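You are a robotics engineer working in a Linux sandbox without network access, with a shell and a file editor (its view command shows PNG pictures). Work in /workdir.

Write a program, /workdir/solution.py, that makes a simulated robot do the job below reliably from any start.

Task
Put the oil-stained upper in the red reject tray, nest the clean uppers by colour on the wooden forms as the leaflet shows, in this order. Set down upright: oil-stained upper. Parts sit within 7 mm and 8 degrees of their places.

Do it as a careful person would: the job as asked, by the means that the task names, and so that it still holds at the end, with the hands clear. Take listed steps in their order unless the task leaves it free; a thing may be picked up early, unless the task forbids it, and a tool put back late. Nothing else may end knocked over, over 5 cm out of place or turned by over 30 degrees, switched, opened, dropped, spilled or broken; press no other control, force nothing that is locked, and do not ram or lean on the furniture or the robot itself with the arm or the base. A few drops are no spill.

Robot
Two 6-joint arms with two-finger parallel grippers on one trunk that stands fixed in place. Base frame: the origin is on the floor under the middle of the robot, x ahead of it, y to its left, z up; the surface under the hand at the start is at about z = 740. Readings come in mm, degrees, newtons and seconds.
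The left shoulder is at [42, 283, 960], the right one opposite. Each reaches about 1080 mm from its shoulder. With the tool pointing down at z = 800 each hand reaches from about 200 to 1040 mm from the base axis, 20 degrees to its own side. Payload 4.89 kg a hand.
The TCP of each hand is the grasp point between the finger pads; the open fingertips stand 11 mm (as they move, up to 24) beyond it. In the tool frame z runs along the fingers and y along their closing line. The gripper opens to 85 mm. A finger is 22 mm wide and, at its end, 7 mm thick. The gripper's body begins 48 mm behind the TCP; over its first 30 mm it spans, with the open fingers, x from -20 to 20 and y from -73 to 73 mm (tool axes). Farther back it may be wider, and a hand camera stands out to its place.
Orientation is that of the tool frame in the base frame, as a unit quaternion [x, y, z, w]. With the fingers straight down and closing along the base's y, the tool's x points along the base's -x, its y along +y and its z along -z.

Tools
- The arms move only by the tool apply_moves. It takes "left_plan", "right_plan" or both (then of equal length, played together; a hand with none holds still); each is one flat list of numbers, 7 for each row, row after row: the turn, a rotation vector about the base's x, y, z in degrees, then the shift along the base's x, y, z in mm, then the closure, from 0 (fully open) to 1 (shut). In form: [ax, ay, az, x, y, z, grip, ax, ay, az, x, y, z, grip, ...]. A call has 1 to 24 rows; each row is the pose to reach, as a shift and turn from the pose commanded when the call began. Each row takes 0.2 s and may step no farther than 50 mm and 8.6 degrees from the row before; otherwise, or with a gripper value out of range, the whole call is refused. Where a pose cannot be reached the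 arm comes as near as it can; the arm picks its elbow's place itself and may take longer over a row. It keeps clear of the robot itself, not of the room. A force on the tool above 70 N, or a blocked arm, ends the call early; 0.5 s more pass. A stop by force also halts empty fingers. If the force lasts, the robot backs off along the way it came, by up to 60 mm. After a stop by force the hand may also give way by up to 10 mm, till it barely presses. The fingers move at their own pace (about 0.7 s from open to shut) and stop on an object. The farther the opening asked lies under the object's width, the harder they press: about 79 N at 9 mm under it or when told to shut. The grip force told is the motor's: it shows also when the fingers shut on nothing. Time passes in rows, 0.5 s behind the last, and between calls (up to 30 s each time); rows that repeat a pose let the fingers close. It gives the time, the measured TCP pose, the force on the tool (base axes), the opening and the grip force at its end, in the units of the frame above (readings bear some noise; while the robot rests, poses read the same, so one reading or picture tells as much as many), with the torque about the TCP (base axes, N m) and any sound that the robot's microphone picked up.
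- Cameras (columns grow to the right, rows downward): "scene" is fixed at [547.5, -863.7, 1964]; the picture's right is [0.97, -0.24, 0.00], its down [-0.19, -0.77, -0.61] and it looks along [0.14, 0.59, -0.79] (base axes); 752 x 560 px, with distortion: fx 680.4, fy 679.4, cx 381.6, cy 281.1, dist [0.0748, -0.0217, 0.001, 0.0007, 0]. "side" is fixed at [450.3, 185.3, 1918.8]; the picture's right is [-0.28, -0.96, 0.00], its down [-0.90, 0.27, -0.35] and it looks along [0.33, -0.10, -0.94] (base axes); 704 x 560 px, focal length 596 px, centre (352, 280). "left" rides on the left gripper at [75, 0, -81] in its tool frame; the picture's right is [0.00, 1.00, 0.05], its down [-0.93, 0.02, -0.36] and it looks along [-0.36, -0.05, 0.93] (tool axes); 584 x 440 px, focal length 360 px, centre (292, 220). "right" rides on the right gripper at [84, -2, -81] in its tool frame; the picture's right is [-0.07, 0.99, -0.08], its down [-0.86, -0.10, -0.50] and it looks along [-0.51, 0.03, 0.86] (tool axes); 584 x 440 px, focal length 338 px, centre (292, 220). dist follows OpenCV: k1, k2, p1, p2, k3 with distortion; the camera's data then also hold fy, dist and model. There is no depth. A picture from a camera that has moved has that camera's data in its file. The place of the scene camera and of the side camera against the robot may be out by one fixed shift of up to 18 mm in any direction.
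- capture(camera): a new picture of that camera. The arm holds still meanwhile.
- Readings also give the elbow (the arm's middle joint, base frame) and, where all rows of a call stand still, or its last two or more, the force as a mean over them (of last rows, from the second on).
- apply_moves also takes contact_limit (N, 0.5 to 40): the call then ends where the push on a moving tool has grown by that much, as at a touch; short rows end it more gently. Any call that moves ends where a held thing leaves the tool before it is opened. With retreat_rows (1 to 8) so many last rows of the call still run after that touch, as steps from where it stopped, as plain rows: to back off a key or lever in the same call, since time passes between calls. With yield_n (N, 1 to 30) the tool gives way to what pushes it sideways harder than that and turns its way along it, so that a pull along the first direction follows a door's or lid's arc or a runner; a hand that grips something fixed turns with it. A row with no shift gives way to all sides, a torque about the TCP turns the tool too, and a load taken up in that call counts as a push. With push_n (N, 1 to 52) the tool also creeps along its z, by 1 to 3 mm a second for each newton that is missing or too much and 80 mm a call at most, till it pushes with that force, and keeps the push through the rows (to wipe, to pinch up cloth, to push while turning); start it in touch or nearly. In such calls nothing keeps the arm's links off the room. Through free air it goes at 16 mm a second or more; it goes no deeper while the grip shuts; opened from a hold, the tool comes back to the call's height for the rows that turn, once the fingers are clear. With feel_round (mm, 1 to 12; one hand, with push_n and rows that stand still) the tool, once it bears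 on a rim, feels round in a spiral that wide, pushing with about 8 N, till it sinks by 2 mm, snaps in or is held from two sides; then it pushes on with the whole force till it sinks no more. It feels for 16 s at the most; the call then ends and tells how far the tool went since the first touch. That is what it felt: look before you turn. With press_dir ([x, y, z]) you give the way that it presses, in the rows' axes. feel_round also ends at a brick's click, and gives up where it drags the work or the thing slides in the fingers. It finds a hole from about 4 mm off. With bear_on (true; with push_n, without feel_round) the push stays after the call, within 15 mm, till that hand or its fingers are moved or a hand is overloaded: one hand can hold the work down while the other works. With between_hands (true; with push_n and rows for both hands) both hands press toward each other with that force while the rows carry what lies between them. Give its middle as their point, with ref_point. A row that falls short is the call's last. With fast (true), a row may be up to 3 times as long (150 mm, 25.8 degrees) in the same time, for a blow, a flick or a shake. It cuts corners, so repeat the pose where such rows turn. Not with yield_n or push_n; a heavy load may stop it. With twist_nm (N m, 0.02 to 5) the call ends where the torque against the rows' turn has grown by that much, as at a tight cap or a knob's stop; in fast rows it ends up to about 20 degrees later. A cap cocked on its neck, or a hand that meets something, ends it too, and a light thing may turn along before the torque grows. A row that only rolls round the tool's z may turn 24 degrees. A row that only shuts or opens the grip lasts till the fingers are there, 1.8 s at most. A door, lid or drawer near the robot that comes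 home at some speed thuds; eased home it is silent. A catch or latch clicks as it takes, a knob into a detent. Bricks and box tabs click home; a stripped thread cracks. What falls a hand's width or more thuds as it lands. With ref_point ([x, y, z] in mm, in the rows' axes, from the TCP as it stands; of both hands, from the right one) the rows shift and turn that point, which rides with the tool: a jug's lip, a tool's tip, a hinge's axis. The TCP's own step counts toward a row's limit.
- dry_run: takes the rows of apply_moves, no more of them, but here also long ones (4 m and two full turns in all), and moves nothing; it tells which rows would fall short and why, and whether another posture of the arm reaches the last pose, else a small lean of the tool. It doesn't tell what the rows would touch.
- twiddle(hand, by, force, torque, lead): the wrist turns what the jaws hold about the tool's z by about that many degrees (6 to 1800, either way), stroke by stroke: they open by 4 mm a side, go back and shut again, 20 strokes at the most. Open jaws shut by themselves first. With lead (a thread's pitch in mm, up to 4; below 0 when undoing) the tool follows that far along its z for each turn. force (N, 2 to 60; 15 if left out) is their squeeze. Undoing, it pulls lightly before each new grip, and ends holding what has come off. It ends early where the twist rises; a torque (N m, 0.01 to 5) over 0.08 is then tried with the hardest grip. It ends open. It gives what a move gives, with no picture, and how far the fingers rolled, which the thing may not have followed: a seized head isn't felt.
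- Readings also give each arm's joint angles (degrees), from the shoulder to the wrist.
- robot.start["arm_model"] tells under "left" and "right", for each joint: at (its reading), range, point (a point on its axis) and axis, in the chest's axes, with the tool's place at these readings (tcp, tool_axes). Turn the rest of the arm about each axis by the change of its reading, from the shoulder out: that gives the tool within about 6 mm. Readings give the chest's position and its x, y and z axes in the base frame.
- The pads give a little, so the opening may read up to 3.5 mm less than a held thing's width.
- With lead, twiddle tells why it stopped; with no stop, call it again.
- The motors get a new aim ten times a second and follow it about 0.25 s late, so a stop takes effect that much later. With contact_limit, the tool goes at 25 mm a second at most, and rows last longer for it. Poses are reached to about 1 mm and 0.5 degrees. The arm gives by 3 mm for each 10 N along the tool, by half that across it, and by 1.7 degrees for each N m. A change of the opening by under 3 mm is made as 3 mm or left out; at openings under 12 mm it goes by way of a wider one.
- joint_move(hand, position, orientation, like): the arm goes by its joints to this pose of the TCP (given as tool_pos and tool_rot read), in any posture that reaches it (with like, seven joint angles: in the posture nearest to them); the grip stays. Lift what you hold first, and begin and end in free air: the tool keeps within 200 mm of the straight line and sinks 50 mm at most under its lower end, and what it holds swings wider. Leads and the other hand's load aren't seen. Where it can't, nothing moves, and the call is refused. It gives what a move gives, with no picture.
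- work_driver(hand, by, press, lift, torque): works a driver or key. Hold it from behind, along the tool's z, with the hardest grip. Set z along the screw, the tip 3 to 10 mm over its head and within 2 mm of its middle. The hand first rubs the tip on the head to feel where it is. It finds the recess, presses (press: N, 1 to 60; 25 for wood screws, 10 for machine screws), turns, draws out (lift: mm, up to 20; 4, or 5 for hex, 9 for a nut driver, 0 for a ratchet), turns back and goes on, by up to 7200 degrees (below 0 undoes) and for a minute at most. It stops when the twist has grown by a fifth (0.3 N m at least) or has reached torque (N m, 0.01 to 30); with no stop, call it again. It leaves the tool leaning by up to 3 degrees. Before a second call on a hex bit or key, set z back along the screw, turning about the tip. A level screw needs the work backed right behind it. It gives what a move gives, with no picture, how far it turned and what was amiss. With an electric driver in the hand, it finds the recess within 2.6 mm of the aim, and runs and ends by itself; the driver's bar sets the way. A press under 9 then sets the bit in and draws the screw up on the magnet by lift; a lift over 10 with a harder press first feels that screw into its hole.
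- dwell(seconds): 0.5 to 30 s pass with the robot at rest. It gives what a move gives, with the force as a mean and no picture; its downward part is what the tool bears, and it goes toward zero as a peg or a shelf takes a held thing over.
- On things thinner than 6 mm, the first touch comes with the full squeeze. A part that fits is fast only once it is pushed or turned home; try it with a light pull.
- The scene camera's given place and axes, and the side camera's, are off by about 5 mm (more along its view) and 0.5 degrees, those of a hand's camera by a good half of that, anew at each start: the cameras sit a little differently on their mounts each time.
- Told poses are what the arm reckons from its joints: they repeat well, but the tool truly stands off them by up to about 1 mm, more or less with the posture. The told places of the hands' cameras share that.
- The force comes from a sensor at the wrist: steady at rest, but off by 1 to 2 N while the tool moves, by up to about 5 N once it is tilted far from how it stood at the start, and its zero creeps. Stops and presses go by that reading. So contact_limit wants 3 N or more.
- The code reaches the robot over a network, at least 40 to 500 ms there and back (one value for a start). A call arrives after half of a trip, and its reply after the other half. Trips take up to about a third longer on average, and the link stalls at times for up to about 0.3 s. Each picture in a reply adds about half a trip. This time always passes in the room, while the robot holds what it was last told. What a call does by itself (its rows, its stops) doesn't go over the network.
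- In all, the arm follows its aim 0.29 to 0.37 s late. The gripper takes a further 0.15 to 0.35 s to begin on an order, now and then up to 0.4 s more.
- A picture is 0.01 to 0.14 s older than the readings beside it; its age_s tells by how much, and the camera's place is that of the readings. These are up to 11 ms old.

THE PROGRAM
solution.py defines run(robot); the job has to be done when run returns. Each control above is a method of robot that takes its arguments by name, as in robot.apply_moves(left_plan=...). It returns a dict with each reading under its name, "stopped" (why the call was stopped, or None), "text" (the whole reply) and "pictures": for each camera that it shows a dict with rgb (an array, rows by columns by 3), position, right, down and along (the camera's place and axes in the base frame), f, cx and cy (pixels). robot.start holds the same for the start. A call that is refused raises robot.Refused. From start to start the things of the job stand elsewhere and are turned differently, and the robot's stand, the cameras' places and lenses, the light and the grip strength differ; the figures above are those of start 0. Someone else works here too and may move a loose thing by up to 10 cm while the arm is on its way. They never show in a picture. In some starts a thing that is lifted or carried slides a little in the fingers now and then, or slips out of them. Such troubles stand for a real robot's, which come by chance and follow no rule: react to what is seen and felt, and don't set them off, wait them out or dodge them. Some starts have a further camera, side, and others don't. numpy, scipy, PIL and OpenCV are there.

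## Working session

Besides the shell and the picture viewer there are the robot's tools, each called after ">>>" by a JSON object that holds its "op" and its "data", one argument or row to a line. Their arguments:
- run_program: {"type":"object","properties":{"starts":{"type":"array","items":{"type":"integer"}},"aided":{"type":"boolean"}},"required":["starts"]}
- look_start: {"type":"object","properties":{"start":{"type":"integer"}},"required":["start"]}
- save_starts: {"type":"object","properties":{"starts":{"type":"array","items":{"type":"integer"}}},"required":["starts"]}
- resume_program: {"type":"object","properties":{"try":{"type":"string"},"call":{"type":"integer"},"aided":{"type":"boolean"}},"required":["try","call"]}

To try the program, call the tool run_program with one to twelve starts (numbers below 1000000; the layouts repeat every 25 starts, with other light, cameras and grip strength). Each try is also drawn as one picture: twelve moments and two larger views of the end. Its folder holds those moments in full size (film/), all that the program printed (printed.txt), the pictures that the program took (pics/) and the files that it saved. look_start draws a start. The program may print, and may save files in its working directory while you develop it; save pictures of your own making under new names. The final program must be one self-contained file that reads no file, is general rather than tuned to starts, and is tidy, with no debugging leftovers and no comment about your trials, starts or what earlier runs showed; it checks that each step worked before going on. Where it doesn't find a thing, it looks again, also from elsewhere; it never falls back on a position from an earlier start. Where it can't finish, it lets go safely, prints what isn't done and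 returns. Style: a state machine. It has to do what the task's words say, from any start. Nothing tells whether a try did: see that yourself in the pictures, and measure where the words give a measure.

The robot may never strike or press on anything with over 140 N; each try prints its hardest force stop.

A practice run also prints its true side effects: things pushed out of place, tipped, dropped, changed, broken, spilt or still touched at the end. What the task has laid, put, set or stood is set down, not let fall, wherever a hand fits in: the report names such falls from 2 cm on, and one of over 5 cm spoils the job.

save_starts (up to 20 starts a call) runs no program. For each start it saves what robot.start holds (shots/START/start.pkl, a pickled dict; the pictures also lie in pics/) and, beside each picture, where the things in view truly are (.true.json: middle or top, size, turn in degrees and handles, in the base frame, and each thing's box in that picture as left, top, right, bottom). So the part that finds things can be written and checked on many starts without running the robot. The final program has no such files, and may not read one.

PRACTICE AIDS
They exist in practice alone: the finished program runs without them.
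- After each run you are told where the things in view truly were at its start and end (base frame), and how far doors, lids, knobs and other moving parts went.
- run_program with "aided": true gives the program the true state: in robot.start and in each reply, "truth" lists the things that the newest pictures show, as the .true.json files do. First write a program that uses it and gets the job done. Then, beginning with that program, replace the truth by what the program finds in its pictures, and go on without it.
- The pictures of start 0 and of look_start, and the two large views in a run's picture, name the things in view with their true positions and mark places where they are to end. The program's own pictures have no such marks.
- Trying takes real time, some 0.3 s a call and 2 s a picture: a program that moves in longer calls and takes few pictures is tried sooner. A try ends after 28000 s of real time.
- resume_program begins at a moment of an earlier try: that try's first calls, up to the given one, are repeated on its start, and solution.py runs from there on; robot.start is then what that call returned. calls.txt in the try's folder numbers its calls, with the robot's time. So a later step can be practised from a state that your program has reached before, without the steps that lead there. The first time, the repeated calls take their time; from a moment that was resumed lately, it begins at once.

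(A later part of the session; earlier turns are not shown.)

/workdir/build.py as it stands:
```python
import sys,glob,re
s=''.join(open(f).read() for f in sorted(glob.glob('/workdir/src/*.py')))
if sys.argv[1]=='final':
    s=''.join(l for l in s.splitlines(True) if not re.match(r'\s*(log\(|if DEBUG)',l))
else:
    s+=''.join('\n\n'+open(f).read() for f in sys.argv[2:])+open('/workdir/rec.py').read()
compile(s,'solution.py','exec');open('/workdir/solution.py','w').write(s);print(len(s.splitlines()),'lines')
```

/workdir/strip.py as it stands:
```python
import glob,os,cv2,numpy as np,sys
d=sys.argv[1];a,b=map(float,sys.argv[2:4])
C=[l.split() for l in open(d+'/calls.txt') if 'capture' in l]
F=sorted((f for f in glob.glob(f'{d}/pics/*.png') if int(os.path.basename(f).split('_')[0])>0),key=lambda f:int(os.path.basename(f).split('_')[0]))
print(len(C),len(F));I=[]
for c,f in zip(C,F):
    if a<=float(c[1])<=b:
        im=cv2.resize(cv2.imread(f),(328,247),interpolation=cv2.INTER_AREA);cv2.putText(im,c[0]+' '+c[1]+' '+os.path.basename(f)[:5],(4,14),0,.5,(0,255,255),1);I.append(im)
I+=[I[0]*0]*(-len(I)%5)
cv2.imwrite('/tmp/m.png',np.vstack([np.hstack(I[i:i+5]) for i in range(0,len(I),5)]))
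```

>>> {"op": "run_program", "data": {
  "starts": [3000,3001,3002,3004,3005,3006,3008,3010,3012,3013,3015,3016]
}}

```text
start 3000: the program ran to its end; ended at 841 s after 357 calls; force stops 0; side effects: none; picture: runs/036_start3000/film.png
truly, at the start (base frame, mm): oil-stained upper middle [1049.0, -221.0, 791.0], turned -165.0 degrees; red reject tray top [884.0, -442.0, 744.0], turned 100.0 degrees; small brown upper middle [623.0, -96.0, 789.0], turned -127.0 degrees; small brown upper middle [844.0, 218.0, 789.0], turned -178.0 degrees; small brown upper middle [886.0, -136.0, 789.0], turned 8.0 degrees; small brown upper middle [627.0, 151.0, 789.0], turned 103.0 degrees; small brown upper middle [836.0, 575.0, 789.0], turned 148.0 degrees; small black upper middle [896.0, 442.0, 789.0], turned 7.0 degrees; small black upper middle [613.0, 489.0, 789.0], turned 74.0 degrees; small black upper middle [616.0, 321.0, 789.0], turned -176.0 degrees; small black upper middle [707.0, -303.0, 789.0], turned 170.0 degrees
truly, at the end (base frame, mm): oil-stained upper middle [882.0, -442.0, 794.0], turned -171.0 degrees; red reject tray top [884.0, -442.0, 744.0], turned 100.0 degrees; small brown upper middle [825.0, 100.0, 812.0], turned 14.0 degrees; small brown upper middle [824.0, 99.0, 823.0], turned 13.0 degrees; small brown upper middle [823.0, 100.0, 847.0], turned 15.0 degrees; small brown upper middle [826.0, 100.0, 800.0], turned 15.0 degrees; small brown upper middle [824.0, 99.0, 835.0], turned 14.0 degrees; small black upper middle [855.0, -11.0, 835.0], turned 15.0 degrees; small black upper middle [857.0, -11.0, 812.0], turned 14.0 degrees; small black upper middle [858.0, -10.0, 800.0], turned 15.0 degrees;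 small black upper middle [856.0, -11.0, 823.0], turned 14.0 degrees
truly, parts that move: light switch rocker turns from -7 (shut) to 7 (open) degrees: 7 at the start, 7 to 7 on the way, 7 at the end
An upper slipped out of the fingers.
An upper slipped out of the fingers.
An upper slipped out of the fingers.
The grip did not hold.
An upper slipped out of the fingers.
Done: the oil-stained upper stands in the reject tray and the clean uppers are nested by colour.

start 3001: the program ran to its end; ended at 623 s after 255 calls; force stops 0; side effects: none; picture: runs/036_start3001/film.png
truly, at the start (base frame, mm): oil-stained upper middle [1032.0, -338.0, 788.0], turned 18.0 degrees; red reject tray top [844.0, -514.0, 741.0], turned 95.0 degrees; small brown upper middle [791.0, -317.0, 790.0], turned 168.0 degrees; small brown upper middle [874.0, 220.0, 790.0], turned 15.0 degrees; small brown upper middle [928.0, -219.0, 790.0], turned 13.0 degrees; small brown upper middle [850.0, 338.0, 790.0], turned -2.0 degrees; small brown upper middle [578.0, -201.0, 790.0], turned 76.0 degrees; small black upper middle [891.0, 465.0, 790.0], turned 155.0 degrees; small black upper middle [625.0, 410.0, 790.0], turned -150.0 degrees; small black upper middle [572.0, 233.0, 790.0], turned -26.0 degrees; small black upper middle [581.0, 21.0, 790.0], turned -80.0 degrees; red reject tray middle [844.0, -514.0, 752.0], turned -85.0 degrees
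truly, at the end (base frame, mm): oil-stained upper middle [845.0, -515.0, 792.0], turned 4.0 degrees; red reject tray top [844.0, -514.0, 741.0], turned 95.0 degrees; small brown upper middle [837.0, 44.0, 839.0], turned 12.0 degrees; small brown upper middle [839.0, 45.0, 802.0], turned 13.0 degrees; small brown upper middle [836.0, 44.0, 851.0], turned 12.0 degrees; small brown upper middle [837.0, 44.0, 826.0], turned 12.0 degrees; small brown upper middle [838.0, 45.0, 814.0], turned 12.0 degrees; small black upper middle [861.0, -76.0, 839.0], turned 12.0 degrees; small black upper middle [862.0, -76.0, 826.0], turned 12.0 degrees; small black upper middle [863.0, -76.0, 814.0], turned 13.0 degrees; small black upper middle [865.0, -76.0, 802.0], turned 12.0 degrees
truly, parts that move: light switch rocker turns from -7 (shut) to 7 (open) degrees: 7 at the start, 7 to 7 on the way, 7 at the end
An upper slipped out of the fingers.
Done: the oil-stained upper stands in the reject tray and the clean uppers are nested by colour.

start 3002: the program ran to its end; ended at 577 s after 261 calls; force stops 0; side effects: none; picture: runs/036_start3002/film.png
truly, at the start (base frame, mm): oil-stained upper middle [642.0, -424.0, 787.0], turned -3.0 degrees; red reject tray top [646.0, -604.0, 740.0], turned 80.0 degrees; small brown upper middle [636.0, 82.0, 787.0], turned 20.0 degrees; small brown upper middle [718.0, 378.0, 787.0], turned 111.0 degrees; small brown upper middle [798.0, -328.0, 787.0], turned -19.0 degrees; small brown upper middle [797.0, -494.0, 787.0], turned 168.0 degrees; small brown upper middle [769.0, 234.0, 787.0], turned -23.0 degrees; small black upper middle [996.0, 325.0, 787.0], turned -171.0 degrees; small black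 upper middle [945.0, 204.0, 787.0], turned -4.0 degrees; small black upper middle [847.0, 86.0, 787.0], turned 157.0 degrees; small black upper middle [589.0, -248.0, 787.0], turned 177.0 degrees; red reject tray middle [646.0, -604.0, 750.0], turned -100.0 degrees
truly, at the end (base frame, mm): oil-stained upper middle [647.0, -603.0, 791.0], turned -10.0 degrees; red reject tray top [646.0, -604.0, 740.0], turned 80.0 degrees; small brown upper middle [813.0, -64.0, 799.0], turned -7.0 degrees; small brown upper middle [810.0, -64.0, 836.0], turned -8.0 degrees; small brown upper middle [811.0, -64.0, 824.0], turned -8.0 degrees; small brown upper middle [812.0, -64.0, 812.0], turned -7.0 degrees; small brown upper middle [810.0, -65.0, 848.0], turned -9.0 degrees; small black upper middle [794.0, -185.0, 836.0], turned -8.0 degrees; small black upper middle [795.0, -185.0, 811.0], turned -8.0 degrees; small black upper middle [794.0, -185.0, 823.0], turned -9.0 degrees; small black upper middle [796.0, -185.0, 799.0], turned -7.0 degrees; orange t-shirt middle [635.0, -812.0, 779.0], its own corners (two of the hem, then the upper outer ends) [[641.0, -718.0, 739.0], [653.0, -825.0, 737.0], [520.0, -714.0, 748.0], [704.0, -753.0, 737.0]], the middle of its top edge [588.0, -917.0, 740.0], 12% lying open
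truly, parts that move: light switch rocker turns from -7 (shut) to 7 (open) degrees: 7 at the start, 7 to 7 on the way, 7 at the end
Done: the oil-stained upper stands in the reject tray and the clean uppers are nested by colour.

start 3004: the program ran to its end; ended at 474 s after 217 calls; force stops 0; side effects: none; picture: runs/036_start3004/film.png
truly, at the start (base frame, mm): oil-stained upper middle [541.0, 171.0, 784.0], turned 30.0 degrees; red reject tray top [756.0, -566.0, 736.0], turned 95.0 degrees; small brown upper middle [831.0, 260.0, 781.0], turned 169.0 degrees; small brown upper middle [592.0, 407.0, 781.0], turned 49.0 degrees; small brown upper middle [822.0, -397.0, 781.0], turned -16.0 degrees; small brown upper middle [796.0, 118.0, 781.0], turned 41.0 degrees; small brown upper middle [573.0, -93.0, 781.0], turned 138.0 degrees; small black upper middle [778.0, -255.0, 781.0], turned 0.0 degrees; small black upper middle [595.0, -402.0, 781.0], turned 159.0 degrees; small black upper middle [794.0, 427.0, 781.0], turned 15.0 degrees; small black upper middle [531.0, -283.0, 781.0], turned 31.0 degrees; red reject tray middle [756.0, -566.0, 747.0], turned -85.0 degrees
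truly, at the end (base frame, mm): oil-stained upper middle [756.0, -566.0, 788.0], turned -175.0 degrees; red reject tray top [756.0, -566.0, 736.0], turned 95.0 degrees; small brown upper middle [773.0, -30.0, 816.0], turned 0.0 degrees; small brown upper middle [772.0, -31.0, 827.0], turned -1.0 degrees; small brown upper middle [772.0, -32.0, 839.0], turned -2.0 degrees; small brown upper middle [775.0, -29.0, 793.0], turned 1.0 degrees; small brown upper middle [774.0, -30.0, 804.0], turned 1.0 degrees; small black upper middle [777.0, -146.0, 793.0], turned 1.0 degrees; small black upper middle [776.0, -147.0, 804.0], turned 0.0 degrees; small black upper middle [774.0, -148.0, 828.0], turned -2.0 degrees; small black upper middle [775.0, -147.0, 816.0], turned -1.0 degrees
truly, parts that move: light switch rocker turns from -7 (shut) to 7 (open) degrees: 7 at the start, 7 to 7 on the way, 7 at the end
The upper is not where it was.
Done: the oil-stained upper stands in the reject tray and the clean uppers are nested by colour.

start 3005: the program ran to its end; ended at 492 s after 227 calls; force stops 0; side effects: none; picture: runs/036_start3005/film.png
truly, at the start (base frame, mm): oil-stained upper middle [831.0, 583.0, 798.0], turned 124.0 degrees; red reject tray top [731.0, -417.0, 751.0], turned 105.0 degrees; small brown upper middle [907.0, -109.0, 797.0], turned 12.0 degrees; small brown upper middle [525.0, 519.0, 797.0], turned 160.0 degrees; small brown upper middle [705.0, -118.0, 797.0], turned 26.0 degrees; small brown upper middle [978.0, -304.0, 797.0], turned 19.0 degrees; small brown upper middle [818.0, 276.0, 797.0], turned 26.0 degrees; small black upper middle [590.0, 172.0, 797.0], turned -144.0 degrees; small black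 upper middle [836.0, 443.0, 797.0], turned -176.0 degrees; small black upper middle [570.0, 359.0, 797.0], turned -3.0 degrees; small black upper middle [746.0, -265.0, 797.0], turned -179.0 degrees; red reject tray middle [731.0, -417.0, 762.0], turned -75.0 degrees
truly, at the end (base frame, mm): oil-stained upper middle [731.0, -416.0, 802.0], turned 15.0 degrees; red reject tray top [731.0, -417.0, 751.0], turned 105.0 degrees; small brown upper middle [824.0, 132.0, 855.0], turned 5.0 degrees; small brown upper middle [825.0, 132.0, 832.0], turned 6.0 degrees; small brown upper middle [826.0, 133.0, 820.0], turned 6.0 degrees; small brown upper middle [824.0, 132.0, 843.0], turned 6.0 degrees; small brown upper middle [827.0, 133.0, 808.0], turned 7.0 degrees; small black upper middle [841.0, 16.0, 808.0], turned 7.0 degrees; small black upper middle [840.0, 15.0, 820.0], turned 6.0 degrees; small black upper middle [838.0, 14.0, 844.0], turned 6.0 degrees; small black upper middle [839.0, 15.0, 832.0], turned 6.0 degrees
truly, parts that move: light switch rocker turns from -7 (shut) to 7 (open) degrees: 7 at the start, 7 to 7 on the way, 7 at the end
Done: the oil-stained upper stands in the reject tray and the clean uppers are nested by colour.

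start 3006: the program ran to its end; ended at 485 s after 228 calls; force stops 0; side effects: none; picture: runs/036_start3006/film.png
truly, at the start (base frame, mm): oil-stained upper middle [685.0, -273.0, 791.0], turned 29.0 degrees; red reject tray top [849.0, -441.0, 744.0], turned 99.0 degrees; small brown upper middle [670.0, 103.0, 792.0], turned -26.0 degrees; small brown upper middle [714.0, 565.0, 792.0], turned 146.0 degrees; small brown upper middle [952.0, -152.0, 792.0], turned -9.0 degrees; small brown upper middle [963.0, 214.0, 792.0], turned 13.0 degrees; small brown upper middle [892.0, 569.0, 792.0], turned -121.0 degrees; small black upper middle [632.0, -58.0, 792.0], turned 171.0 degrees; small black upper middle [968.0, 390.0, 792.0], turned 8.0 degrees; small black upper middle [678.0, 410.0, 792.0], turned -34.0 degrees; small black upper middle [944.0, -274.0, 792.0], turned -5.0 degrees
truly, at the end (base frame, mm): oil-stained upper middle [850.0, -442.0, 794.0], turned 9.0 degrees; red reject tray top [849.0, -441.0, 744.0], turned 99.0 degrees; small brown upper middle [923.0, 100.0, 816.0], turned 2.0 degrees; small brown upper middle [922.0, 99.0, 828.0], turned 1.0 degrees; small brown upper middle [921.0, 99.0, 840.0], turned 1.0 degrees; small brown upper middle [924.0, 100.0, 804.0], turned 3.0 degrees; small brown upper middle [922.0, 98.0, 852.0], turned 0.0 degrees; small black upper middle [926.0, -21.0, 816.0], turned 2.0 degrees; small black upper middle [924.0, -22.0, 840.0], turned 2.0 degrees; small black upper middle [925.0, -21.0, 828.0], turned 2.0 degrees; small black upper middle [927.0, -21.0, 804.0], turned 2.0 degrees
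Done: the oil-stained upper stands in the reject tray and the clean uppers are nested by colour.

start 3008: the program ran to its end; ended at 516 s after 233 calls; force stops 0; side effects: none; picture: runs/036_start3008/film.png
truly, at the start (base frame, mm): oil-stained upper middle [877.0, -48.0, 780.0], turned -168.0 degrees; red reject tray top [796.0, -352.0, 735.0], turned 91.0 degrees; small brown upper middle [638.0, 373.0, 779.0], turned -110.0 degrees; small brown upper middle [929.0, -166.0, 779.0], turned 24.0 degrees; small brown upper middle [591.0, 179.0, 779.0], turned 21.0 degrees; small brown upper middle [907.0, 453.0, 779.0], turned 19.0 degrees; small brown upper middle [846.0, 303.0, 779.0], turned 169.0 degrees; small black upper middle [707.0, -51.0, 779.0], turned 123.0 degrees; small black upper middle [1005.0, 649.0, 779.0], turned 115.0 degrees; small black upper middle [656.0, -204.0, 779.0], turned 19.0 degrees; small black upper middle [746.0, 655.0, 779.0], turned 178.0 degrees
truly, at the end (base frame, mm): oil-stained upper middle [796.0, -354.0, 784.0], turned -179.0 degrees; small brown upper middle [826.0, 187.0, 813.0], turned 3.0 degrees; small brown upper middle [825.0, 187.0, 837.0], turned 4.0 degrees; small brown upper middle [827.0, 187.0, 802.0], turned 3.0 degrees; small brown upper middle [825.0, 187.0, 825.0], turned 3.0 degrees; small brown upper middle [828.0, 188.0, 791.0], turned 4.0 degrees; small black upper middle [835.0, 74.0, 791.0], turned 4.0 degrees; small black upper middle [832.0, 73.0, 825.0], turned 3.0 degrees; small black upper middle [834.0, 74.0, 802.0], turned 4.0 degrees; small black upper middle [833.0, 73.0, 813.0], turned 3.0 degrees
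truly, parts that move: light switch rocker turns from -7 (shut) to 7 (open) degrees: 7 at the start, 7 to 7 on the way, 7 at the end
An upper slipped out of the fingers.
Done: the oil-stained upper stands in the reject tray and the clean uppers are nested by colour.

start 3010: the program ran to its end; ended at 554 s after 231 calls; force stops 0; side effects: none; picture: runs/036_start3010/film.png
truly, at the start (base frame, mm): oil-stained upper middle [742.0, 294.0, 794.0], turned -113.0 degrees; red reject tray top [614.0, -650.0, 747.0], turned 89.0 degrees; small brown upper middle [493.0, -117.0, 795.0], turned -159.0 degrees; small brown upper middle [820.0, -538.0, 795.0], turned 172.0 degrees; small brown upper middle [609.0, 161.0, 795.0], turned 2.0 degrees; small brown upper middle [581.0, -494.0, 795.0], turned -9.0 degrees; small brown upper middle [878.0, 288.0, 795.0], turned 74.0 degrees; small black upper middle [498.0, -334.0, 795.0], turned -97.0 degrees; small black upper middle [812.0, 10.0, 795.0], turned -18.0 degrees; small black upper middle [747.0, -362.0, 795.0], turned -14.0 degrees; small black upper middle [881.0, 128.0, 795.0], turned -20.0 degrees; red reject tray middle [614.0, -650.0, 758.0], turned -91.0 degrees; nesting leaflet middle [982.0, -220.0, 873.0], turned -99.0 degrees
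truly, at the end (base frame, mm): oil-stained upper middle [615.0, -652.0, 798.0], turned -1.0 degrees; red reject tray top [614.0, -650.0, 747.0], turned 89.0 degrees; small brown upper middle [754.0, -123.0, 807.0], turned -9.0 degrees; small brown upper middle [751.0, -124.0, 832.0], turned -10.0 degrees; small brown upper middle [753.0, -124.0, 820.0], turned -9.0 degrees; small brown upper middle [751.0, -124.0, 857.0], turned -9.0 degrees; small brown upper middle [751.0, -124.0, 844.0], turned -10.0 degrees; small black upper middle [736.0, -244.0, 807.0], turned -9.0 degrees; small black upper middle [734.0, -245.0, 832.0], turned -10.0 degrees; small black upper middle [736.0, -245.0, 820.0], turned -10.0 degrees; small black upper middle [734.0, -244.0, 846.0], turned -10.0 degrees; red reject tray middle [614.0, -650.0, 758.0], turned -91.0 degrees; orange t-shirt middle [570.0, -867.0, 787.0], its own corners (two of the hem, then the upper outer ends) [[576.0, -773.0, 747.0], [587.0, -881.0, 745.0], [455.0, -768.0, 756.0], [639.0, -808.0, 745.0]], the middle of its top edge [522.0, -972.0, 748.0], 12% lying open
truly, parts that move: light switch rocker turns from -7 (shut) to 7 (open) degrees: 7 at the start, 7 to 7 on the way, 7 at the end
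Done: the oil-stained upper stands in the reject tray and the clean uppers are nested by colour.

start 3012: the program ran to its end; ended at 453 s after 216 calls; force stops 0; side effects: none; picture: runs/036_start3012/film.png
truly, at the start (base frame, mm): oil-stained upper middle [570.0, 273.0, 797.0], turned -167.0 degrees; red reject tray top [785.0, -518.0, 749.0], turned 88.0 degrees; small brown upper middle [817.0, 188.0, 794.0], turned 21.0 degrees; small brown upper middle [730.0, -333.0, 794.0], turned 172.0 degrees; small brown upper middle [1017.0, -305.0, 794.0], turned -14.0 degrees; small brown upper middle [524.0, -132.0, 794.0], turned -32.0 degrees; small brown upper middle [580.0, 125.0, 794.0], turned -143.0 degrees; small black upper middle [795.0, 350.0, 794.0], turned 21.0 degrees; small black upper middle [608.0, 468.0, 794.0], turned 111.0 degrees; small black upper middle [864.0, -175.0, 794.0], turned 175.0 degrees; small black upper middle [898.0, 505.0, 794.0], turned -96.0 degrees
truly, at the end (base frame, mm): oil-stained upper middle [782.0, -518.0, 801.0], turned 179.0 degrees; red reject tray top [785.0, -518.0, 749.0], turned 88.0 degrees; small brown upper middle [794.0, 57.0, 805.0], turned 13.0 degrees; small brown upper middle [791.0, 56.0, 840.0], turned 12.0 degrees; small brown upper middle [791.0, 56.0, 851.0], turned 12.0 degrees; small brown upper middle [791.0, 57.0, 828.0], turned 12.0 degrees; small brown upper middle [792.0, 57.0, 817.0], turned 13.0 degrees; small black upper middle [816.0, -56.0, 817.0], turned 12.0 degrees; small black upper middle [815.0, -56.0, 828.0], turned 12.0 degrees; small black upper middle [817.0, -56.0, 805.0], turned 12.0 degrees; small black upper middle [814.0,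 -56.0, 840.0], turned 12.0 degrees
The upper is not where it was.
Done: the oil-stained upper stands in the reject tray and the clean uppers are nested by colour.

start 3013: the program ran to its end; ended at 525 s after 247 calls; force stops 0; side effects: none; picture: runs/036_start3013/film.png
truly, at the start (base frame, mm): oil-stained upper middle [931.0, -412.0, 796.0], turned -180.0 degrees; red reject tray top [715.0, -566.0, 751.0], turned 97.0 degrees; small brown upper middle [609.0, -432.0, 797.0], turned 170.0 degrees; small brown upper middle [615.0, 387.0, 797.0], turned 60.0 degrees; small brown upper middle [796.0, -292.0, 797.0], turned -1.0 degrees; small brown upper middle [619.0, -219.0, 797.0], turned 83.0 degrees; small brown upper middle [894.0, 384.0, 797.0], turned -63.0 degrees; small black upper middle [543.0, 225.0, 797.0], turned 160.0 degrees; small black upper middle [802.0, 84.0, 797.0], turned 10.0 degrees; small black upper middle [920.0, 238.0, 797.0], turned 179.0 degrees; small black upper middle [603.0, 3.0, 797.0], turned -110.0 degrees; red reject tray middle [715.0, -566.0, 761.0], turned -83.0 degrees
truly, at the end (base frame, mm): oil-stained upper middle [715.0, -565.0, 800.0], turned 7.0 degrees; red reject tray top [715.0, -566.0, 751.0], turned 97.0 degrees; small brown upper middle [783.0, -44.0, 821.0], turned -3.0 degrees; small brown upper middle [781.0, -44.0, 856.0], turned -3.0 degrees; small brown upper middle [781.0, -44.0, 844.0], turned -3.0 degrees; small brown upper middle [784.0, -44.0, 809.0], turned -2.0 degrees; small brown upper middle [782.0, -44.0, 832.0], turned -3.0 degrees; small black upper middle [778.0, -162.0, 832.0], turned -3.0 degrees; small black upper middle [779.0, -162.0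, 821.0], turned -3.0 degrees; small black upper middle [778.0, -162.0, 844.0], turned -2.0 degrees; small black upper middle [780.0, -162.0, 809.0], turned -3.0 degrees
truly, parts that move: light switch rocker turns from -7 (shut) to 7 (open) degrees: 7 at the start, 7 to 7 on the way, 7 at the end
Done: the oil-stained upper stands in the reject tray and the clean uppers are nested by colour.

start 3015: the program ran to its end; ended at 836 s after 397 calls; force stops 0; side effects: none; picture: runs/036_start3015/film.png
truly, at the start (base frame, mm): oil-stained upper middle [883.0, -46.0, 795.0], turned -5.0 degrees; red reject tray top [639.0, -679.0, 750.0], turned 69.0 degrees; small brown upper middle [643.0, 33.0, 797.0], turned 31.0 degrees; small brown upper middle [582.0, -239.0, 797.0], turned -81.0 degrees; small brown upper middle [857.0, -511.0, 797.0], turned 176.0 degrees; small brown upper middle [981.0, 85.0, 797.0], turned -11.0 degrees; small brown upper middle [774.0, 136.0, 797.0], turned -178.0 degrees; small black upper middle [833.0, 246.0, 797.0], turned -5.0 degrees; small black upper middle [529.0, -409.0, 797.0], turned 148.0 degrees; small black upper middle [1053.0, 218.0, 797.0], turned -43.0 degrees; small black upper middle [790.0, -390.0, 797.0], turned 171.0 degrees
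truly, at the end (base frame, mm): oil-stained upper middle [640.0, -679.0, 799.0], turned 159.0 degrees; red reject tray top [639.0, -679.0, 750.0], turned 69.0 degrees; small brown upper middle [825.0, -153.0, 832.0], turned -14.0 degrees; small brown upper middle [827.0, -153.0, 808.0], turned -13.0 degrees; small brown upper middle [826.0, -153.0, 820.0], turned -14.0 degrees; small brown upper middle [824.0, -153.0, 843.0], turned -14.0 degrees; small brown upper middle [824.0, -153.0, 856.0], turned -15.0 degrees; small black upper middle [798.0, -270.0, 844.0], turned -14.0 degrees; small black upper middle [800.0, -270.0, 820.0], turned -15.0 degrees; small black upper middle [798.0, -270.0, 832.0], turned -15.0 degrees; small black upper middle [801.0, -270.0, 808.0], turned -14.0 degrees; red reject tray middle [639.0, -679.0, 760.0], turned -111.0 degrees; orange t-shirt middle [583.0, -878.0, 790.0], its own corners (two of the hem, then the upper outer ends) [[597.0, -785.0, 750.0], [599.0, -893.0, 748.0], [476.0, -770.0, 758.0], [657.0, -825.0, 747.0]], the middle of its top edge [526.0, -978.0, 751.0], 12% lying open
An upper slipped out of the fingers.
The upper is not seen where it was set down.
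The grip did not hold.
The grip did not hold.
Done: the oil-stained upper stands in the reject tray and the clean uppers are nested by colour.

start 3016: the program ran to its end; ended at 535 s after 232 calls; force stops 0; side effects: none; picture: runs/036_start3016/film.png
truly, at the start (base frame, mm): oil-stained upper middle [655.0, 592.0, 795.0], turned 122.0 degrees; red reject tray top [734.0, -387.0, 747.0], turned 82.0 degrees; small brown upper middle [595.0, 182.0, 794.0], turned -129.0 degrees; small brown upper middle [915.0, 600.0, 794.0], turned -179.0 degrees; small brown upper middle [621.0, 374.0, 794.0], turned 5.0 degrees; small brown upper middle [861.0, 428.0, 794.0], turned -14.0 degrees; small brown upper middle [895.0, -226.0, 794.0], turned -10.0 degrees; small black upper middle [826.0, -124.0, 794.0], turned -160.0 degrees; small black upper middle [787.0, 281.0, 794.0], turned -178.0 degrees; small black upper middle [613.0, -197.0, 794.0], turned 61.0 degrees; small black upper middle [582.0, -26.0, 794.0], turned 125.0 degrees; red reject tray middle [734.0, -387.0, 758.0], turned -98.0 degrees
truly, at the end (base frame, mm): oil-stained upper middle [735.0, -389.0, 799.0], turned -8.0 degrees; red reject tray top [734.0, -387.0, 747.0], turned 82.0 degrees; small brown upper middle [794.0, 153.0, 805.0], turned 2.0 degrees; small brown upper middle [791.0, 153.0, 842.0], turned 1.0 degrees; small brown upper middle [792.0, 153.0, 818.0], turned 2.0 degrees; small brown upper middle [791.0, 153.0, 829.0], turned 2.0 degrees; small brown upper middle [791.0, 153.0, 855.0], turned 2.0 degrees; small black upper middle [798.0, 32.0, 805.0], turned 3.0 degrees; small black upper middle [795.0, 32.0, 829.0], turned 2.0 degrees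; small black upper middle [795.0, 32.0, 842.0], turned 2.0 degrees; small black upper middle [796.0, 32.0, 817.0], turned 2.0 degrees
truly, parts that move: light switch rocker turns from -7 (shut) to 7 (open) degrees: 7 at the start, 7 to 7 on the way, 7 at the end
The upper is not where it was.
Done: the oil-stained upper stands in the reject tray and the clean uppers are nested by colour.
```

```bash
cd /workdir && python build.py final; cat ev.py | head -30; for s in 3015 3000; do echo == $s; grep -B12 -A3 'SETBACK' runs/036_start$s/log.txt | grep -v 'cand\|loose\|costs\|fallen' | cut -c1-150; done
```

```text
1928 lines
from dv import *
import sys
def truths(R,a=0,b=10**9):
    return [(n,c[2]['truth']) for n,c in enumerate(R.calls) if a<=n<=b and c[0] in('capture','start') and c[2].get('truth')]
if __name__=='__main__':
  for d in sorted(glob.glob(f'runs/{sys.argv[1]}*')):
    R=Run(d);L=open(d+'/log.txt').read();S=R.snap(-1)['scene']
    print(d[5:],L.splitlines()[-1],'| setbacks:',[l.split('SETBACK ')[1].split('[')[0].strip() for l in L.splitlines() if 'SETBACK' in l])
    for c,f in S.forms.items():
        for n,T in truths(R)[::-1]:
            U=[t for t in T if 'upper' in t['name'] and np.hypot(*(f.pose.pos-t['centre'])[:2])<40]
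            if U: print('   ',c,n,' | '.join('%s y%d t%s'%(f.pose.local(t['centre']).round().astype(int),wrap(t['yaw']-f.pose.yaw),t['tilt']) for t in sorted(U,key=lambda t:t['centre'][2])));break
== 3015
   plan brown [ 859. -511.  747.] 176 0 right 180 (0, 0, 'neck') -> brown [ 825. -153.  771.] -13 2
 204.1 #98 approach
   sighted Match(share=0.9874213836477987, points=159) [ 0.5 -0.3  0. ] -0.0
 208.0 #100 grasp
   sighted Match(share=0.976, points=125) [-0.2 -0.3  0. ] 0.1
   width 50.4 49.4
 214.3 #103 lift
 215.3 #104 sight_load
   in hand Match(share=0.9896907216494846, points=97) [ 0.  -0.2  0.7] [-0.  -0.1  0.3]
 215.3 #105 carry
   #106 stopped: stopped in row 22 (right hand): the held thing left the tool; the commanded pose is now the measured one
  SETBACK An upper slipped out of the fingers [ 836. -234.  939.]
 224.2 #108 choose
 224.2 #108 search_nearby
   tray Match(share=0.9753086419753086, points=81) [-1.1 -0.1 -0. ] [ 0.   0.  -0.3]
--
 234.2 #116 approach
   sighted Match(share=0.9351851851851852, points=108) [ 0.1  0.2 -0.2] -0.1
 249.6 #119 grasp
   width 5.6 82.2
 256.9 #122 lift
 257.9 #123 sight_load
   in hand Match(share=0.7727272727272727, points=44) [-1.9  2.2 -1.1] [1.2 1.4 1.9]
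 257.9 #124 carry
 267.0 #126 set_down
   touch [-0.4 -0.1  1.7] [0.0, -0.3, 0.5] 5.6
 275.1 #130 verify
   seen Match(share=0.08144796380090498, points=884) [ -1.5  -5.7 -19.5] [ 9.5 -0.9 -4.2]
  SETBACK The upper is not seen where it was set down [ 612. -144.  768.]
 321.1 #150 choose
 321.1 #150 search_nearby
   tray Match(share=0.7454545454545455, points=110) [-0.2  1.1 -0. ] [ 0.   0.  -0.1]
--
 525.2 #249 choose
   plan black [1053.  218.  747.] -43 0 left 180 (-45, 0, 'neck') -> black [ 794. -268.  783.] -13 5
 525.2 #249 approach
   sighted Match(share=1.0, points=144) [-0.7 -0.6  0. ] -0.2
 535.6 #252 grasp
   sighted Match(share=1.0, points=140) [-0.2 -0.1  0. ] 0.1
   width 50.0 48.5
 542.4 #255 lift
   #256 stopped: stopped in row 1 (left hand): the held thing left the tool; the commanded pose is now the measured one
  SETBACK The grip did not hold [1052.  218.  797.]
 546.7 #258 choose
 546.7 #258 search_nearby
   tray Match(share=0.0, points=0) [0. 0. 0.] [0. 0. 0.]
--
 677.6 #315 choose
   plan brown [981.  86. 747.] -11 0 left -165 (-30, 0, 'neck') -> brown [ 819. -152.  795.] -13 7
 677.6 #315 approach
   sighted Match(share=0.9862068965517241, points=145) [-0.5 -0.6  0. ] -0.0
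 683.1 #317 grasp
   sighted Match(share=0.9921875, points=128) [-0.3  0.2  0. ] 0.0
   width 51.4 66.2
 688.7 #320 lift
   #321 stopped: stopped in row 1 (left hand): the held thing left the tool; the commanded pose is now the measured one
  SETBACK The grip did not hold [980.  85. 797.]
 694.1 #324 choose
 694.1 #324 search_nearby
   tray Match(share=0.8333333333333334, points=6) [-0.4 -1.6  0. ] [ 0.  -0.   0.2]
== 3000
   plan black [616. 321. 740.] -176 0 left 180 (-15, 0, 'neck') -> black [858. -10. 751.] 15 0
 100.2 #48 approach
   sighted Match(share=0.9696969696969697, points=132) [0.3 0.1 0. ] -0.0
 109.0 #51 grasp
   sighted Match(share=0.9591836734693877, points=147) [-0.2  0.   0. ] 0.0
   width 50.0 43.2
 115.8 #54 lift
 117.0 #55 sight_load
   in hand Match(share=0.972972972972973, points=111) [ 0.1 -0.4  1.7] [ 0.  -0.3  0.1]
 117.0 #56 carry
   #57 stopped: stopped in row 5 (left hand): the held thing left the tool; the commanded pose is now the measured one
  SETBACK An upper slipped out of the fingers [640. 289. 848.]
 123.1 #59 choose
 123.1 #59 search_nearby
   tray Match(share=0.5151515151515151, points=33) [-2.8 -0.7 -0. ] [-0.  -0.   3.1]
--
   plan brown [844. 219. 740.] -179 0 left 180 (0, 0, 'neck') -> brown [828. 100. 751.] 15 0
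 199.0 #91 approach
   sighted Match(share=0.8561151079136691, points=139) [-0.   0.1  0. ] 0.1
 210.4 #94 grasp
   sighted Match(share=0.8538461538461538, points=130) [-0.1  0.2  0. ] -0.0
   width 49.6 45.6
 218.3 #97 lift
 219.6 #98 sight_load
   in hand Match(share=0.9506172839506173, points=81) [0.1 0.3 1.1] [-0.  -0.1  0.1]
 219.6 #99 carry
   #100 stopped: stopped in row 10 (left hand): the held thing left the tool; the commanded pose is now the measured one
  SETBACK An upper slipped out of the fingers [830. 203. 864.]
 226.6 #102 choose
 226.6 #102 search_nearby
   tray Match(share=0.875, points=88) [ 0.8 -0.9 -0. ] [ 0.   0.  -0.1]
--
   plan brown [624. -95. 740.] -126 0 left 180 (0, 0, 'neck') -> brown [826. 100. 763.] 15 2
 401.3 #177 approach
   sighted Match(share=0.9856115107913669, points=139) [ 0.2 -0.1  0. ] -0.1
 412.9 #180 grasp
   sighted Match(share=0.9767441860465116, points=129) [-0.  0.  0.] -0.1
   width 49.6 43.3
 420.6 #183 lift
 421.8 #184 sight_load
   in hand Match(share=0.9882352941176471, points=85) [0.2 0.  0.6] [-0.  -0.1  0.2]
 421.8 #185 carry
   #186 stopped: stopped in row 14 (left hand): the held thing left the tool; the commanded pose is now the measured one
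  SETBACK An upper slipped out of the fingers [661.  -5. 906.]
 429.6 #188 choose
 429.6 #188 search_nearby
   tray Match(share=0.9230769230769231, points=65) [ 0.3 -1.  -0. ] [ 0.  -0.  -0.5]
--
   top brown Match(share=0.9401709401709402, points=117) 0.08
 443.8 #196 choose
   plan brown [671. -28. 740.] 174 0 left 180 (0, 0, 'neck') -> brown [826. 100. 763.] 15 2
 443.8 #196 approach
   sighted Match(share=1.0, points=109) [ 0.1 -0.2  0. ] -0.1
 450.9 #198 grasp
   sighted Match(share=1.0, points=94) [0.1 0.  0. ] -0.1
   width 49.1 32.6
 458.5 #201 lift
  SETBACK The grip did not hold [671. -27. 788.]
 463.4 #204 choose
 463.4 #204 search_nearby
   tray Match(share=0.8064516129032258, points=93) [ 0.7 -0.1 -0. ] [ 0.  -0.  -0.8]
--
   plan brown [726. 366. 740.] 45 0 left 180 (-15, 0, 'neck') -> brown [823.  99. 774.] 15 5
 571.2 #248 approach
   sighted Match(share=1.0, points=163) [ 0.3 -0.2  0. ] -0.1
 583.0 #251 grasp
   sighted Match(share=0.9782608695652174, points=138) [-0.2  0.2  0. ] -0.0
   width 50.0 43.4
 589.8 #254 lift
 591.0 #255 sight_load
   in hand Match(share=0.9705882352941176, points=102) [0.1 0.2 0.9] [ 0.  -0.2  0.1]
 591.0 #256 carry
   #257 stopped: stopped in row 5 (left hand): the held thing left the tool; the commanded pose is now the measured one
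  SETBACK An upper slipped out of the fingers [782. 222. 891.]
 597.3 #259 choose
 597.3 #259 search_nearby
   tray Match(share=0.8472222222222222, points=72) [ 0.7 -1.4 -0. ] [ 0.   0.  -0.3]
```

```bash
cd /workdir && for f in $(grep -l ' slid' runs/036*/log.txt); do echo $f; grep -A9 ' slid' $f | grep 'slid\|in hand\|touch\|seen\|misfit'| cut -c1-150; done
```

```text
runs/036_start3000/log.txt
   slid 7.6
   in hand Match(share=0.9574468085106383, points=47) [ 1.1 -1.1  2.6] [ 0.2 -0.3 -1.8]
   touch [ 0.5 -0.2  3.6] [0.5, -0.7, 0.3] 46.8
   seen Match(share=0.9405940594059405, points=101) [-2.5  0.8  0.3] [0.3 0.2 0.4]
   misfit 0.35
   slid 5.0
   in hand Match(share=1.0, points=31) [-0.  -0.1  1.8] [ 0.1 -0.1 -0.8]
   touch [ 0.3 -0.1  1.8] [0.3, -0.9, -0.2] 47.9
   seen Match(share=0.9461538461538461, points=130) [-0.4 -0.5  0.9] [-0.4 -0.7 -0. ]
   misfit 0.19
   slid 2.6
   in hand Match(share=0.9855072463768116, points=69) [ 0.7 -1.2 -0.3] [ 0.   0.1 -1.7]
   touch [-0.2 -0.2  1.8] [-0.4, -0.2, 0.5] 48.5
   seen Match(share=0.9101123595505618, points=89) [-1.2 -0.7  1. ] [-0.1 -0.3 -0.9]
   misfit 0.26
   slid 5.7
   in hand Match(share=1.0, points=53) [ 0.7 -1.2  0.9] [-0.1 -0.2 -1. ]
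   touch [ 0.2 -0.3  1.7] [0.8, -0.1, 0.3] 47.6
   seen Match(share=0.9384615384615385, points=65) [1.  0.2 2.9] [ 0.6 -2.9 -0.1]
   misfit 0.4
   slid 2.9
   in hand Match(share=1.0, points=55) [-1.6  0.1  0.8] [-0.1  0.1 -0.3]
   touch [ 0.1 -0.1  3.5] [1.3, 0.0, -0.7] 47.9
   seen Match(share=0.9324324324324325, points=74) [-1.3  0.2  1.8] [ 0.2 -2.   0.4]
   misfit 0.49
runs/036_start3001/log.txt
   slid 2.6
   in hand Match(share=1.0, points=57) [-1.6  0.7  1. ] [ 0.1 -0.  -0.1]
   touch [ 0.3 -0.4  2.7] [2.4, 1.1, 1.6] 51.7
   seen Match(share=0.9204545454545454, points=88) [0.5 0.3 0.8] [-0.3 -0.5  1.7]
   misfit 0.22
   slid 7.1
   in hand Match(share=0.9622641509433962, points=53) [-0.3 -2.6  0.6] [-0.4  0.2 -3.6]
   touch [0.4 0.1 1.3] [-1.3, -0.2, 0.2] 49.8
   seen Match(share=0.946236559139785, points=93) [0.4 0.3 0.8] [-0.2  0.  -0.2]
   misfit 0.15
runs/036_start3008/log.txt
   slid 2.4
   in hand Match(share=0.9272727272727272, points=55) [ 0.4  1.  -0.7] [0.3 0.1 1. ]
   touch [ 0.6 -0.2  1.9] [-0.2, -0.4, 0.2] 49.0
   seen Match(share=0.9411764705882353, points=85) [-0.7 -0.1  1.9] [ 1.6 -0.3 -0.6]
   misfit 0.34
   slid 5.7
   in hand Match(share=0.9642857142857143, points=56) [0.4 0.6 0.6] [0.2 0.  0.8]
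   touch [ 0.3 -0.3  1.7] [-1.1, 0.1, 0.1] 47.6
   seen Match(share=0.9354838709677419, points=93) [-0.6 -0.4  1.4] [ 1.2 -0.9 -0.6]
   misfit 0.33
runs/036_start3013/log.txt
   slid 4.0
   in hand Match(share=0.9821428571428571, points=56) [ 0.6 -0.6  0.9] [-0.2 -0.1 -0.2]
   touch [0.5 0.3 2.2] [0.3, -0.3, 1.1] 47.6
   seen Match(share=0.9420289855072463, points=69) [ 0.3 -1.5 -0.6] [-1.1 -0.8  0.1]
   misfit 0.16
   slid 3.3
   in hand Match(share=1.0, points=52) [ 0.1 -0.8  1.2] [-0.1 -0.1 -0.7]
   touch [ 0.  -0.   1.1] [-0.4, 0.2, 0.8] 48.7
   seen Match(share=0.9868421052631579, points=76) [ 0.1 -1.  -1.1] [ 0.6 -0.2 -1.5]
   misfit 0.27
```

```bash
cd /workdir && awk '/#108 choose/,/#190/' runs/036_start3015/log.txt | grep -v 'cand\|costs' | cut -c1-150 | head -90; python strip.py runs/036_start3015 224 345
```

```text
 224.2 #108 choose
 224.2 #108 search_nearby
   tray Match(share=0.9753086419753086, points=81) [-1.1 -0.1 -0. ] [ 0.   0.  -0.3]
black [ 964.78 -202.04  751.4 ] -43 [(0.25, 283), (0.12, 341)]
black [ 939.19 -392.4   750.89] 137 [(0.19, 338), (0.1, 286)]
brown [672.  -60.  747.2] -60 [(0.0, 147)]
   strongest [ 942.  -168.   767.2] 0.12814034987744688
   likely [2696. 2569. 2566. 2541.]
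   fallen brown Match(share=0.916955017301038, points=289) 2381 [ 946. -169.  771.] -63 129 False
   fallen brown Match(share=0.3273381294964029, points=278) 2350 [ 934. -196.  811.] -74 23 False
   fallen brown Match(share=0.36789297658862874, points=299) 2503 [ 941. -160.  804.] 85 17 False
   fallen brown Match(share=0.9103448275862069, points=290) 2381 [ 946. -169.  771.] -63 129 False
   fallen brown Match(share=0.30254777070063693, points=314) 2108 [ 937. -164.  794.] 127 18 False
   fallen brown Match(share=0.23202614379084968, points=306) 2435 [ 951. -154.  797.] 69 10 False
   fallen brown Match(share=0.40076335877862596, points=262) 2107 [ 904. -199.  803.] -75 59 False
   fallen brown Match(share=0.27340823970037453, points=267) 2102 [ 964. -173.  803.] 8 12 False
   fallen brown Match(share=0.31353135313531355, points=303) 2146 [ 960. -161.  799.] 55 21 False
   fallen brown Match(share=0.2640845070422535, points=284) 1915 [ 958. -183.  815.] -17 11 False
   fallen brown Match(share=0.9166666666666666, points=288) 2380 [ 946. -169.  771.] -63 129 False
   fallen brown Match(share=0.6310679611650486, points=309) 2357 [ 949. -169.  772.] -63 128 False
   fallen brown Match(share=0.26765799256505574, points=269) 2398 [ 932. -189.  812.] -64 29 False
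   fallen brown Match(share=0.2662337662337662, points=308) 2412 [ 921. -177.  755.] 130 140 False
   fallen brown Match(share=0.3181818181818182, points=264) 2280 [ 945. -190.  806.] -57 2 False
   fallen brown Match(share=0.3151862464183381, points=349) 2053 [ 946. -186.  803.] 178 17 False
   fallen brown Match(share=0.4659090909090909, points=176) -4889 [ 801. -269.  822.] -10 0 True
   fallen brown Match(share=0.46285714285714286, points=175) -4874 [ 800. -268.  822.] -9 2 True
   fallen brown Match(share=0.4476744186046512, points=172) -4887 [ 801. -268.  822.] -8 2 True
   fallen brown Match(share=0.8926174496644296, points=149) -95 [ 822. -150.  809.] -12 0 True
   fallen brown Match(share=0.9225806451612903, points=155) -96 [ 822. -150.  809.] -12 0 True
   fallen brown Match(share=0.8940397350993378, points=151) -95 [ 822. -150.  809.] -12 0 True
   top black Match(share=0.9142857142857143, points=175) 0.26
   top brown Match(share=0.8629441624365483, points=197) 1.09
 234.2 #116 choose
   plan brown [ 921. -199.  802.] -63 129 right -47 (180, 7, 'rim') -> None [ 651. -144.  799.] 67 129
 234.2 #116 approach
   sighted Match(share=0.9351851851851852, points=108) [ 0.1  0.2 -0.2] -0.1
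 249.6 #119 grasp
   width 5.6 82.2
 256.9 #122 lift
 257.9 #123 sight_load
   in hand Match(share=0.7727272727272727, points=44) [-1.9  2.2 -1.1] [1.2 1.4 1.9]
 257.9 #124 carry
 267.0 #126 set_down
   touch [-0.4 -0.1  1.7] [0.0, -0.3, 0.5] 5.6
 275.1 #130 verify
   seen Match(share=0.08144796380090498, points=884) [ -1.5  -5.7 -19.5] [ 9.5 -0.9 -4.2]
  SETBACK The upper is not seen where it was set down [ 612. -144.  768.]
 321.1 #150 choose
 321.1 #150 search_nearby
   tray Match(share=0.7454545454545455, points=110) [-0.2  1.1 -0. ] [ 0.   0.  -0.1]
   loose brown [643.  32. 747.] Match(share=0.9698795180722891, points=332)
   loose brown [ 822. -150.  758.] Match(share=0.9214285714285714, points=140)
brown [ 633.19 -224.14  750.34] -147 [(0.16, 328)]
   strongest [ 642.  -216.   767.2] 0.39509695406523054
   likely [4946. 4523. 4433. 4342.]
   fallen brown Match(share=0.8704663212435233, points=386) 4811 [ 639. -180.  776.] 74 108 False
   fallen brown Match(share=0.8666666666666667, points=390) 4811 [ 639. -180.  776.] 74 108 False
   fallen brown Match(share=0.2899022801302932, points=307) 4158 [ 644. -198.  810.] 162 22 False
   fallen brown Match(share=0.31333333333333335, points=300) 4209 [ 643. -198.  813.] -175 21 False
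   fallen brown Match(share=0.25671641791044775, points=335) 4181 [ 646. -201.  807.] -145 37 False
   fallen brown Match(share=0.8711340206185567, points=388) 4811 [ 639. -180.  776.] 74 108 False
   fallen brown Match(share=0.19788918205804748, points=379) 4166 [ 678. -224.  794.] 26 104 False
   fallen brown Match(share=0.2246153846153846, points=325) 4007 [ 639. -234.  800.] -137 21 False
   fallen brown Match(share=0.24324324324324326, points=296) 3514 [ 646. -216.  819.] -173 12 False
   fallen brown Match(share=0.2561307901907357, points=367) 4163 [ 681. -211.  772.] 41 100 False
   fallen brown Match(share=0.23011363636363635, points=352) 3805 [ 674. -205.  810.] 0 9 False
   fallen brown Match(share=0.33980582524271846, points=309) 4218 [ 658. -185.  761.] 172 108 False
   fallen brown Match(share=0.24089635854341737, points=357) 3784 [ 673. -207.  812.] -4 9 False
   fallen brown Match(share=0.23492063492063492, points=315) 3885 [ 644. -241.  770.] -162 114 False
   fallen brown Match(share=0.3235294117647059, points=340) 3706 [ 656. -200.  766.] -105 125 False
   fallen brown Match(share=0.21468926553672316, points=354) 3525 [ 639. -238.  800.] -104 34 False
   fallen brown Match(share=0.9930555555555556, points=288) -140 [643.  32. 797.] 30 0 True
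   fallen brown Match(share=0.9230769230769231, points=130) -68 [ 822. -150.  809.] -13 1 True
   fallen brown Match(share=0.7108433734939759, points=83) -3386 [ 799. -270.  820.] -15 3 True
   fallen brown Match(share=0.7920792079207921, points=101) -3409 [ 799. -271.  820.] -14 3 True
   fallen brown Match(share=0.7647058823529411, points=85) -3444 [ 800. -269.  820.] -11 3 True
   fallen brown Match(share=0.9296875, points=128) -68 [ 821. -150.  809.] -14 1 True
   fallen brown Match(share=0.9461538461538461, points=130) -68 [ 822. -150.  809.] -13 1 True
   fallen brown Match(share=0.9140625, points=128) -69 [ 821. -150.  809.] -13 1 True
   top black Match(share=0.8658536585365854, points=164) 0.23
 338.6 #159 choose
 338.6 #159 search_nearby
   tray Match(share=0.9142857142857143, points=35) [-1.3 11.9 -0. ] [-0.  -0.   1.5]
   loose brown [ 821. -149.  759.] Match(share=0.9368932038834952, points=206)
   top black Match(share=0.7953216374269005, points=171) 0.25
 352.6 #167 choose
   plan brown [ 822. -150.  759.] -13 1 right 180 (0, 0, 'neck') -> None [852.   0. 747.] 0 0
 352.6 #167 approach
   sighted Match(share=1.0, points=70) [-0.1 -0.4 -0. ] 0.3
 361.8 #170 grasp
136 136
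```

View /tmp/m.png

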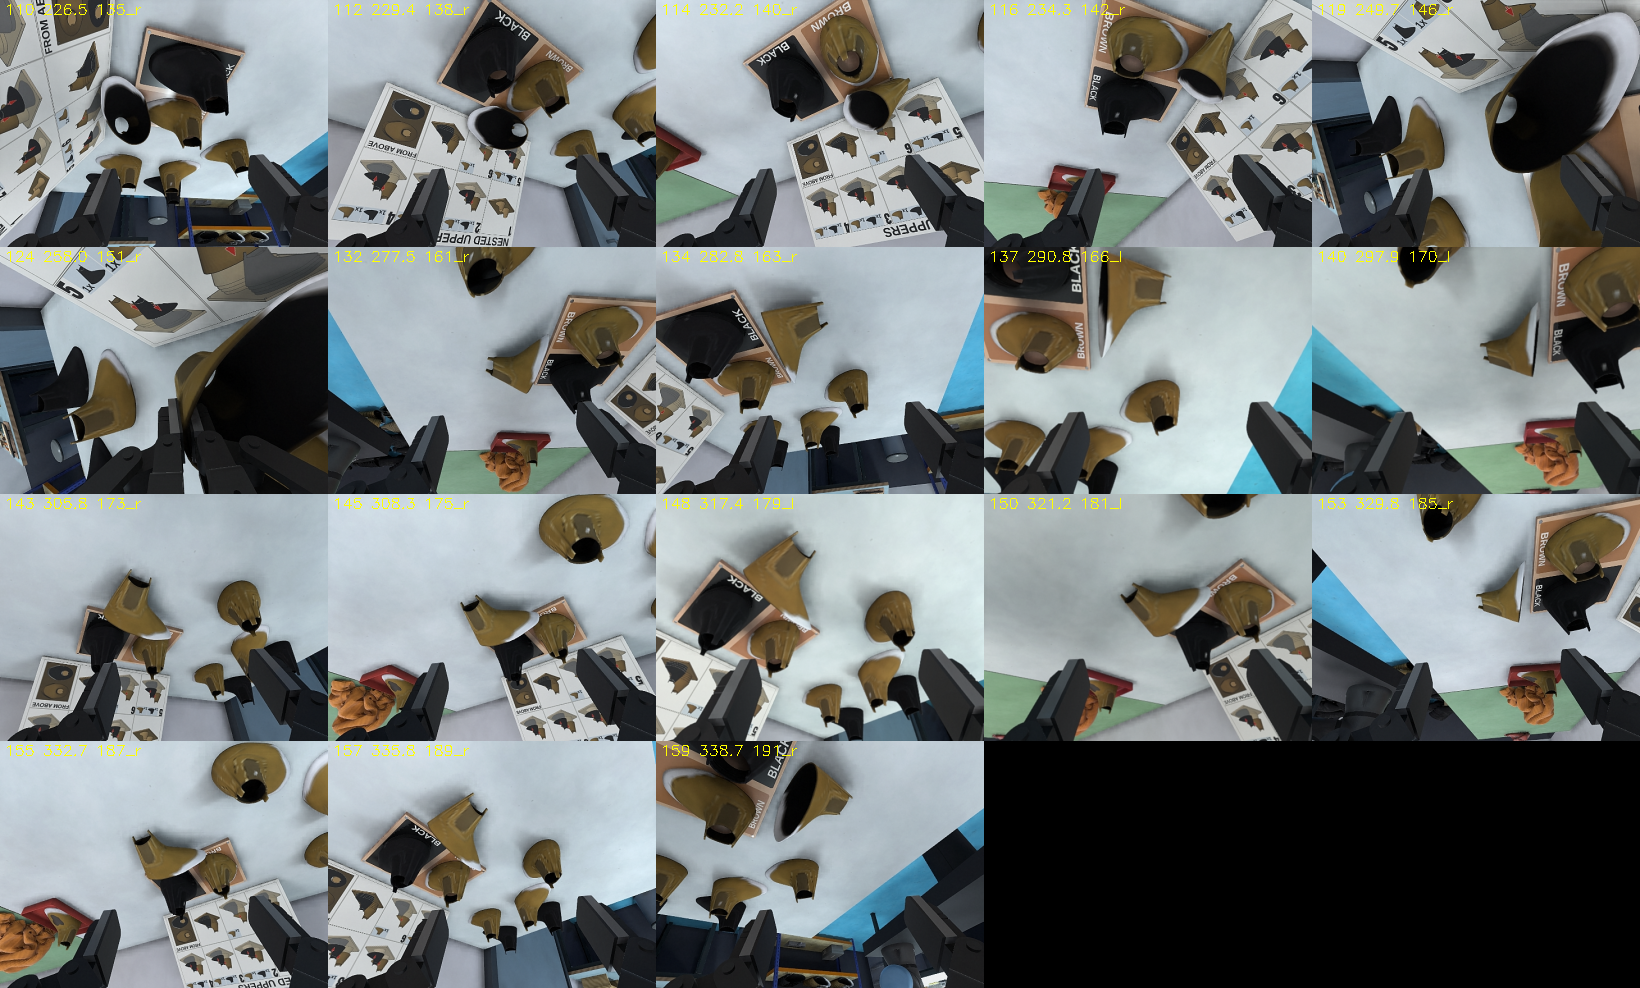

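```bash
cd /workdir && python build.py final && python lint.py; grep -n 'log(\|DEBUG\|open(\|truth\|pickle' solution.py; awk 'length>120' solution.py | wc -l; cp solution.py final_037.py; cat meas.py; tail -2 ends.txt
```

```text
1928 lines
UNDEFINED error 1608
UNUSED local template_scores score 632
UNUSED local template_scores score 636
UNUSED arg straight_ways hand
0
from dv import *
import dv,sys
L=pickle.load(open('layouts.pkl','rb'))
for line in open('ends.txt'):
    n,rej,br,bl=line.split('|');n=int(n)
    if n<int(sys.argv[1]): continue
    x,y,a,X,Y,A=map(float,rej.split());s='%d reject %.1f mm %d deg'%(n,np.hypot(x-X,y-Y),abs((a-A)%180-90))
    for c,t in(('brown',br),('black',bl)):
        F=[dv._un(S['forms'])[c] for d,S in L[n%25]];U=np.array(sorted([list(map(float,u.split())) for u in t.split(',')],key=lambda u:u[2]))
        f=Pose.flat(*np.mean([q.pose.pos[:2] for q in F],0),U[0,2],np.mean([q.pose.yaw for q in F]));sc=np.mean([q.scale for q in F]);k=np.arange(len(U))
        e=f.local(U[:,:3])-np.column_stack([-1.0*k,0*k,11.4*sc*k])
        s+=' | %s x%d worst %.1f mm %.1f deg'%(c,len(U),np.linalg.norm(e,axis=1).max(),np.abs(wrap(U[:,3]-f.yaw)).max())
    print(s)
2011 | 812 -378 30 812 -378 119 | 836 169 828 7, 837 169 816 7, 836 168 840 7, 839 170 803 8, 836 168 853 7 | 856 49 803 9, 854 48 828 8, 855 48 816 8, 853 47 841 7
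2020 | 789 -508 5 789 -508 95 | 898 34 803 -2, 896 34 826 -2, 895 34 838 -2, 895 33 850 -3, 897 34 815 -2 | 894 -82 815 -2, 892 -82 838 -3, 893 -82 826 -3, 895 -81 803 -1
```

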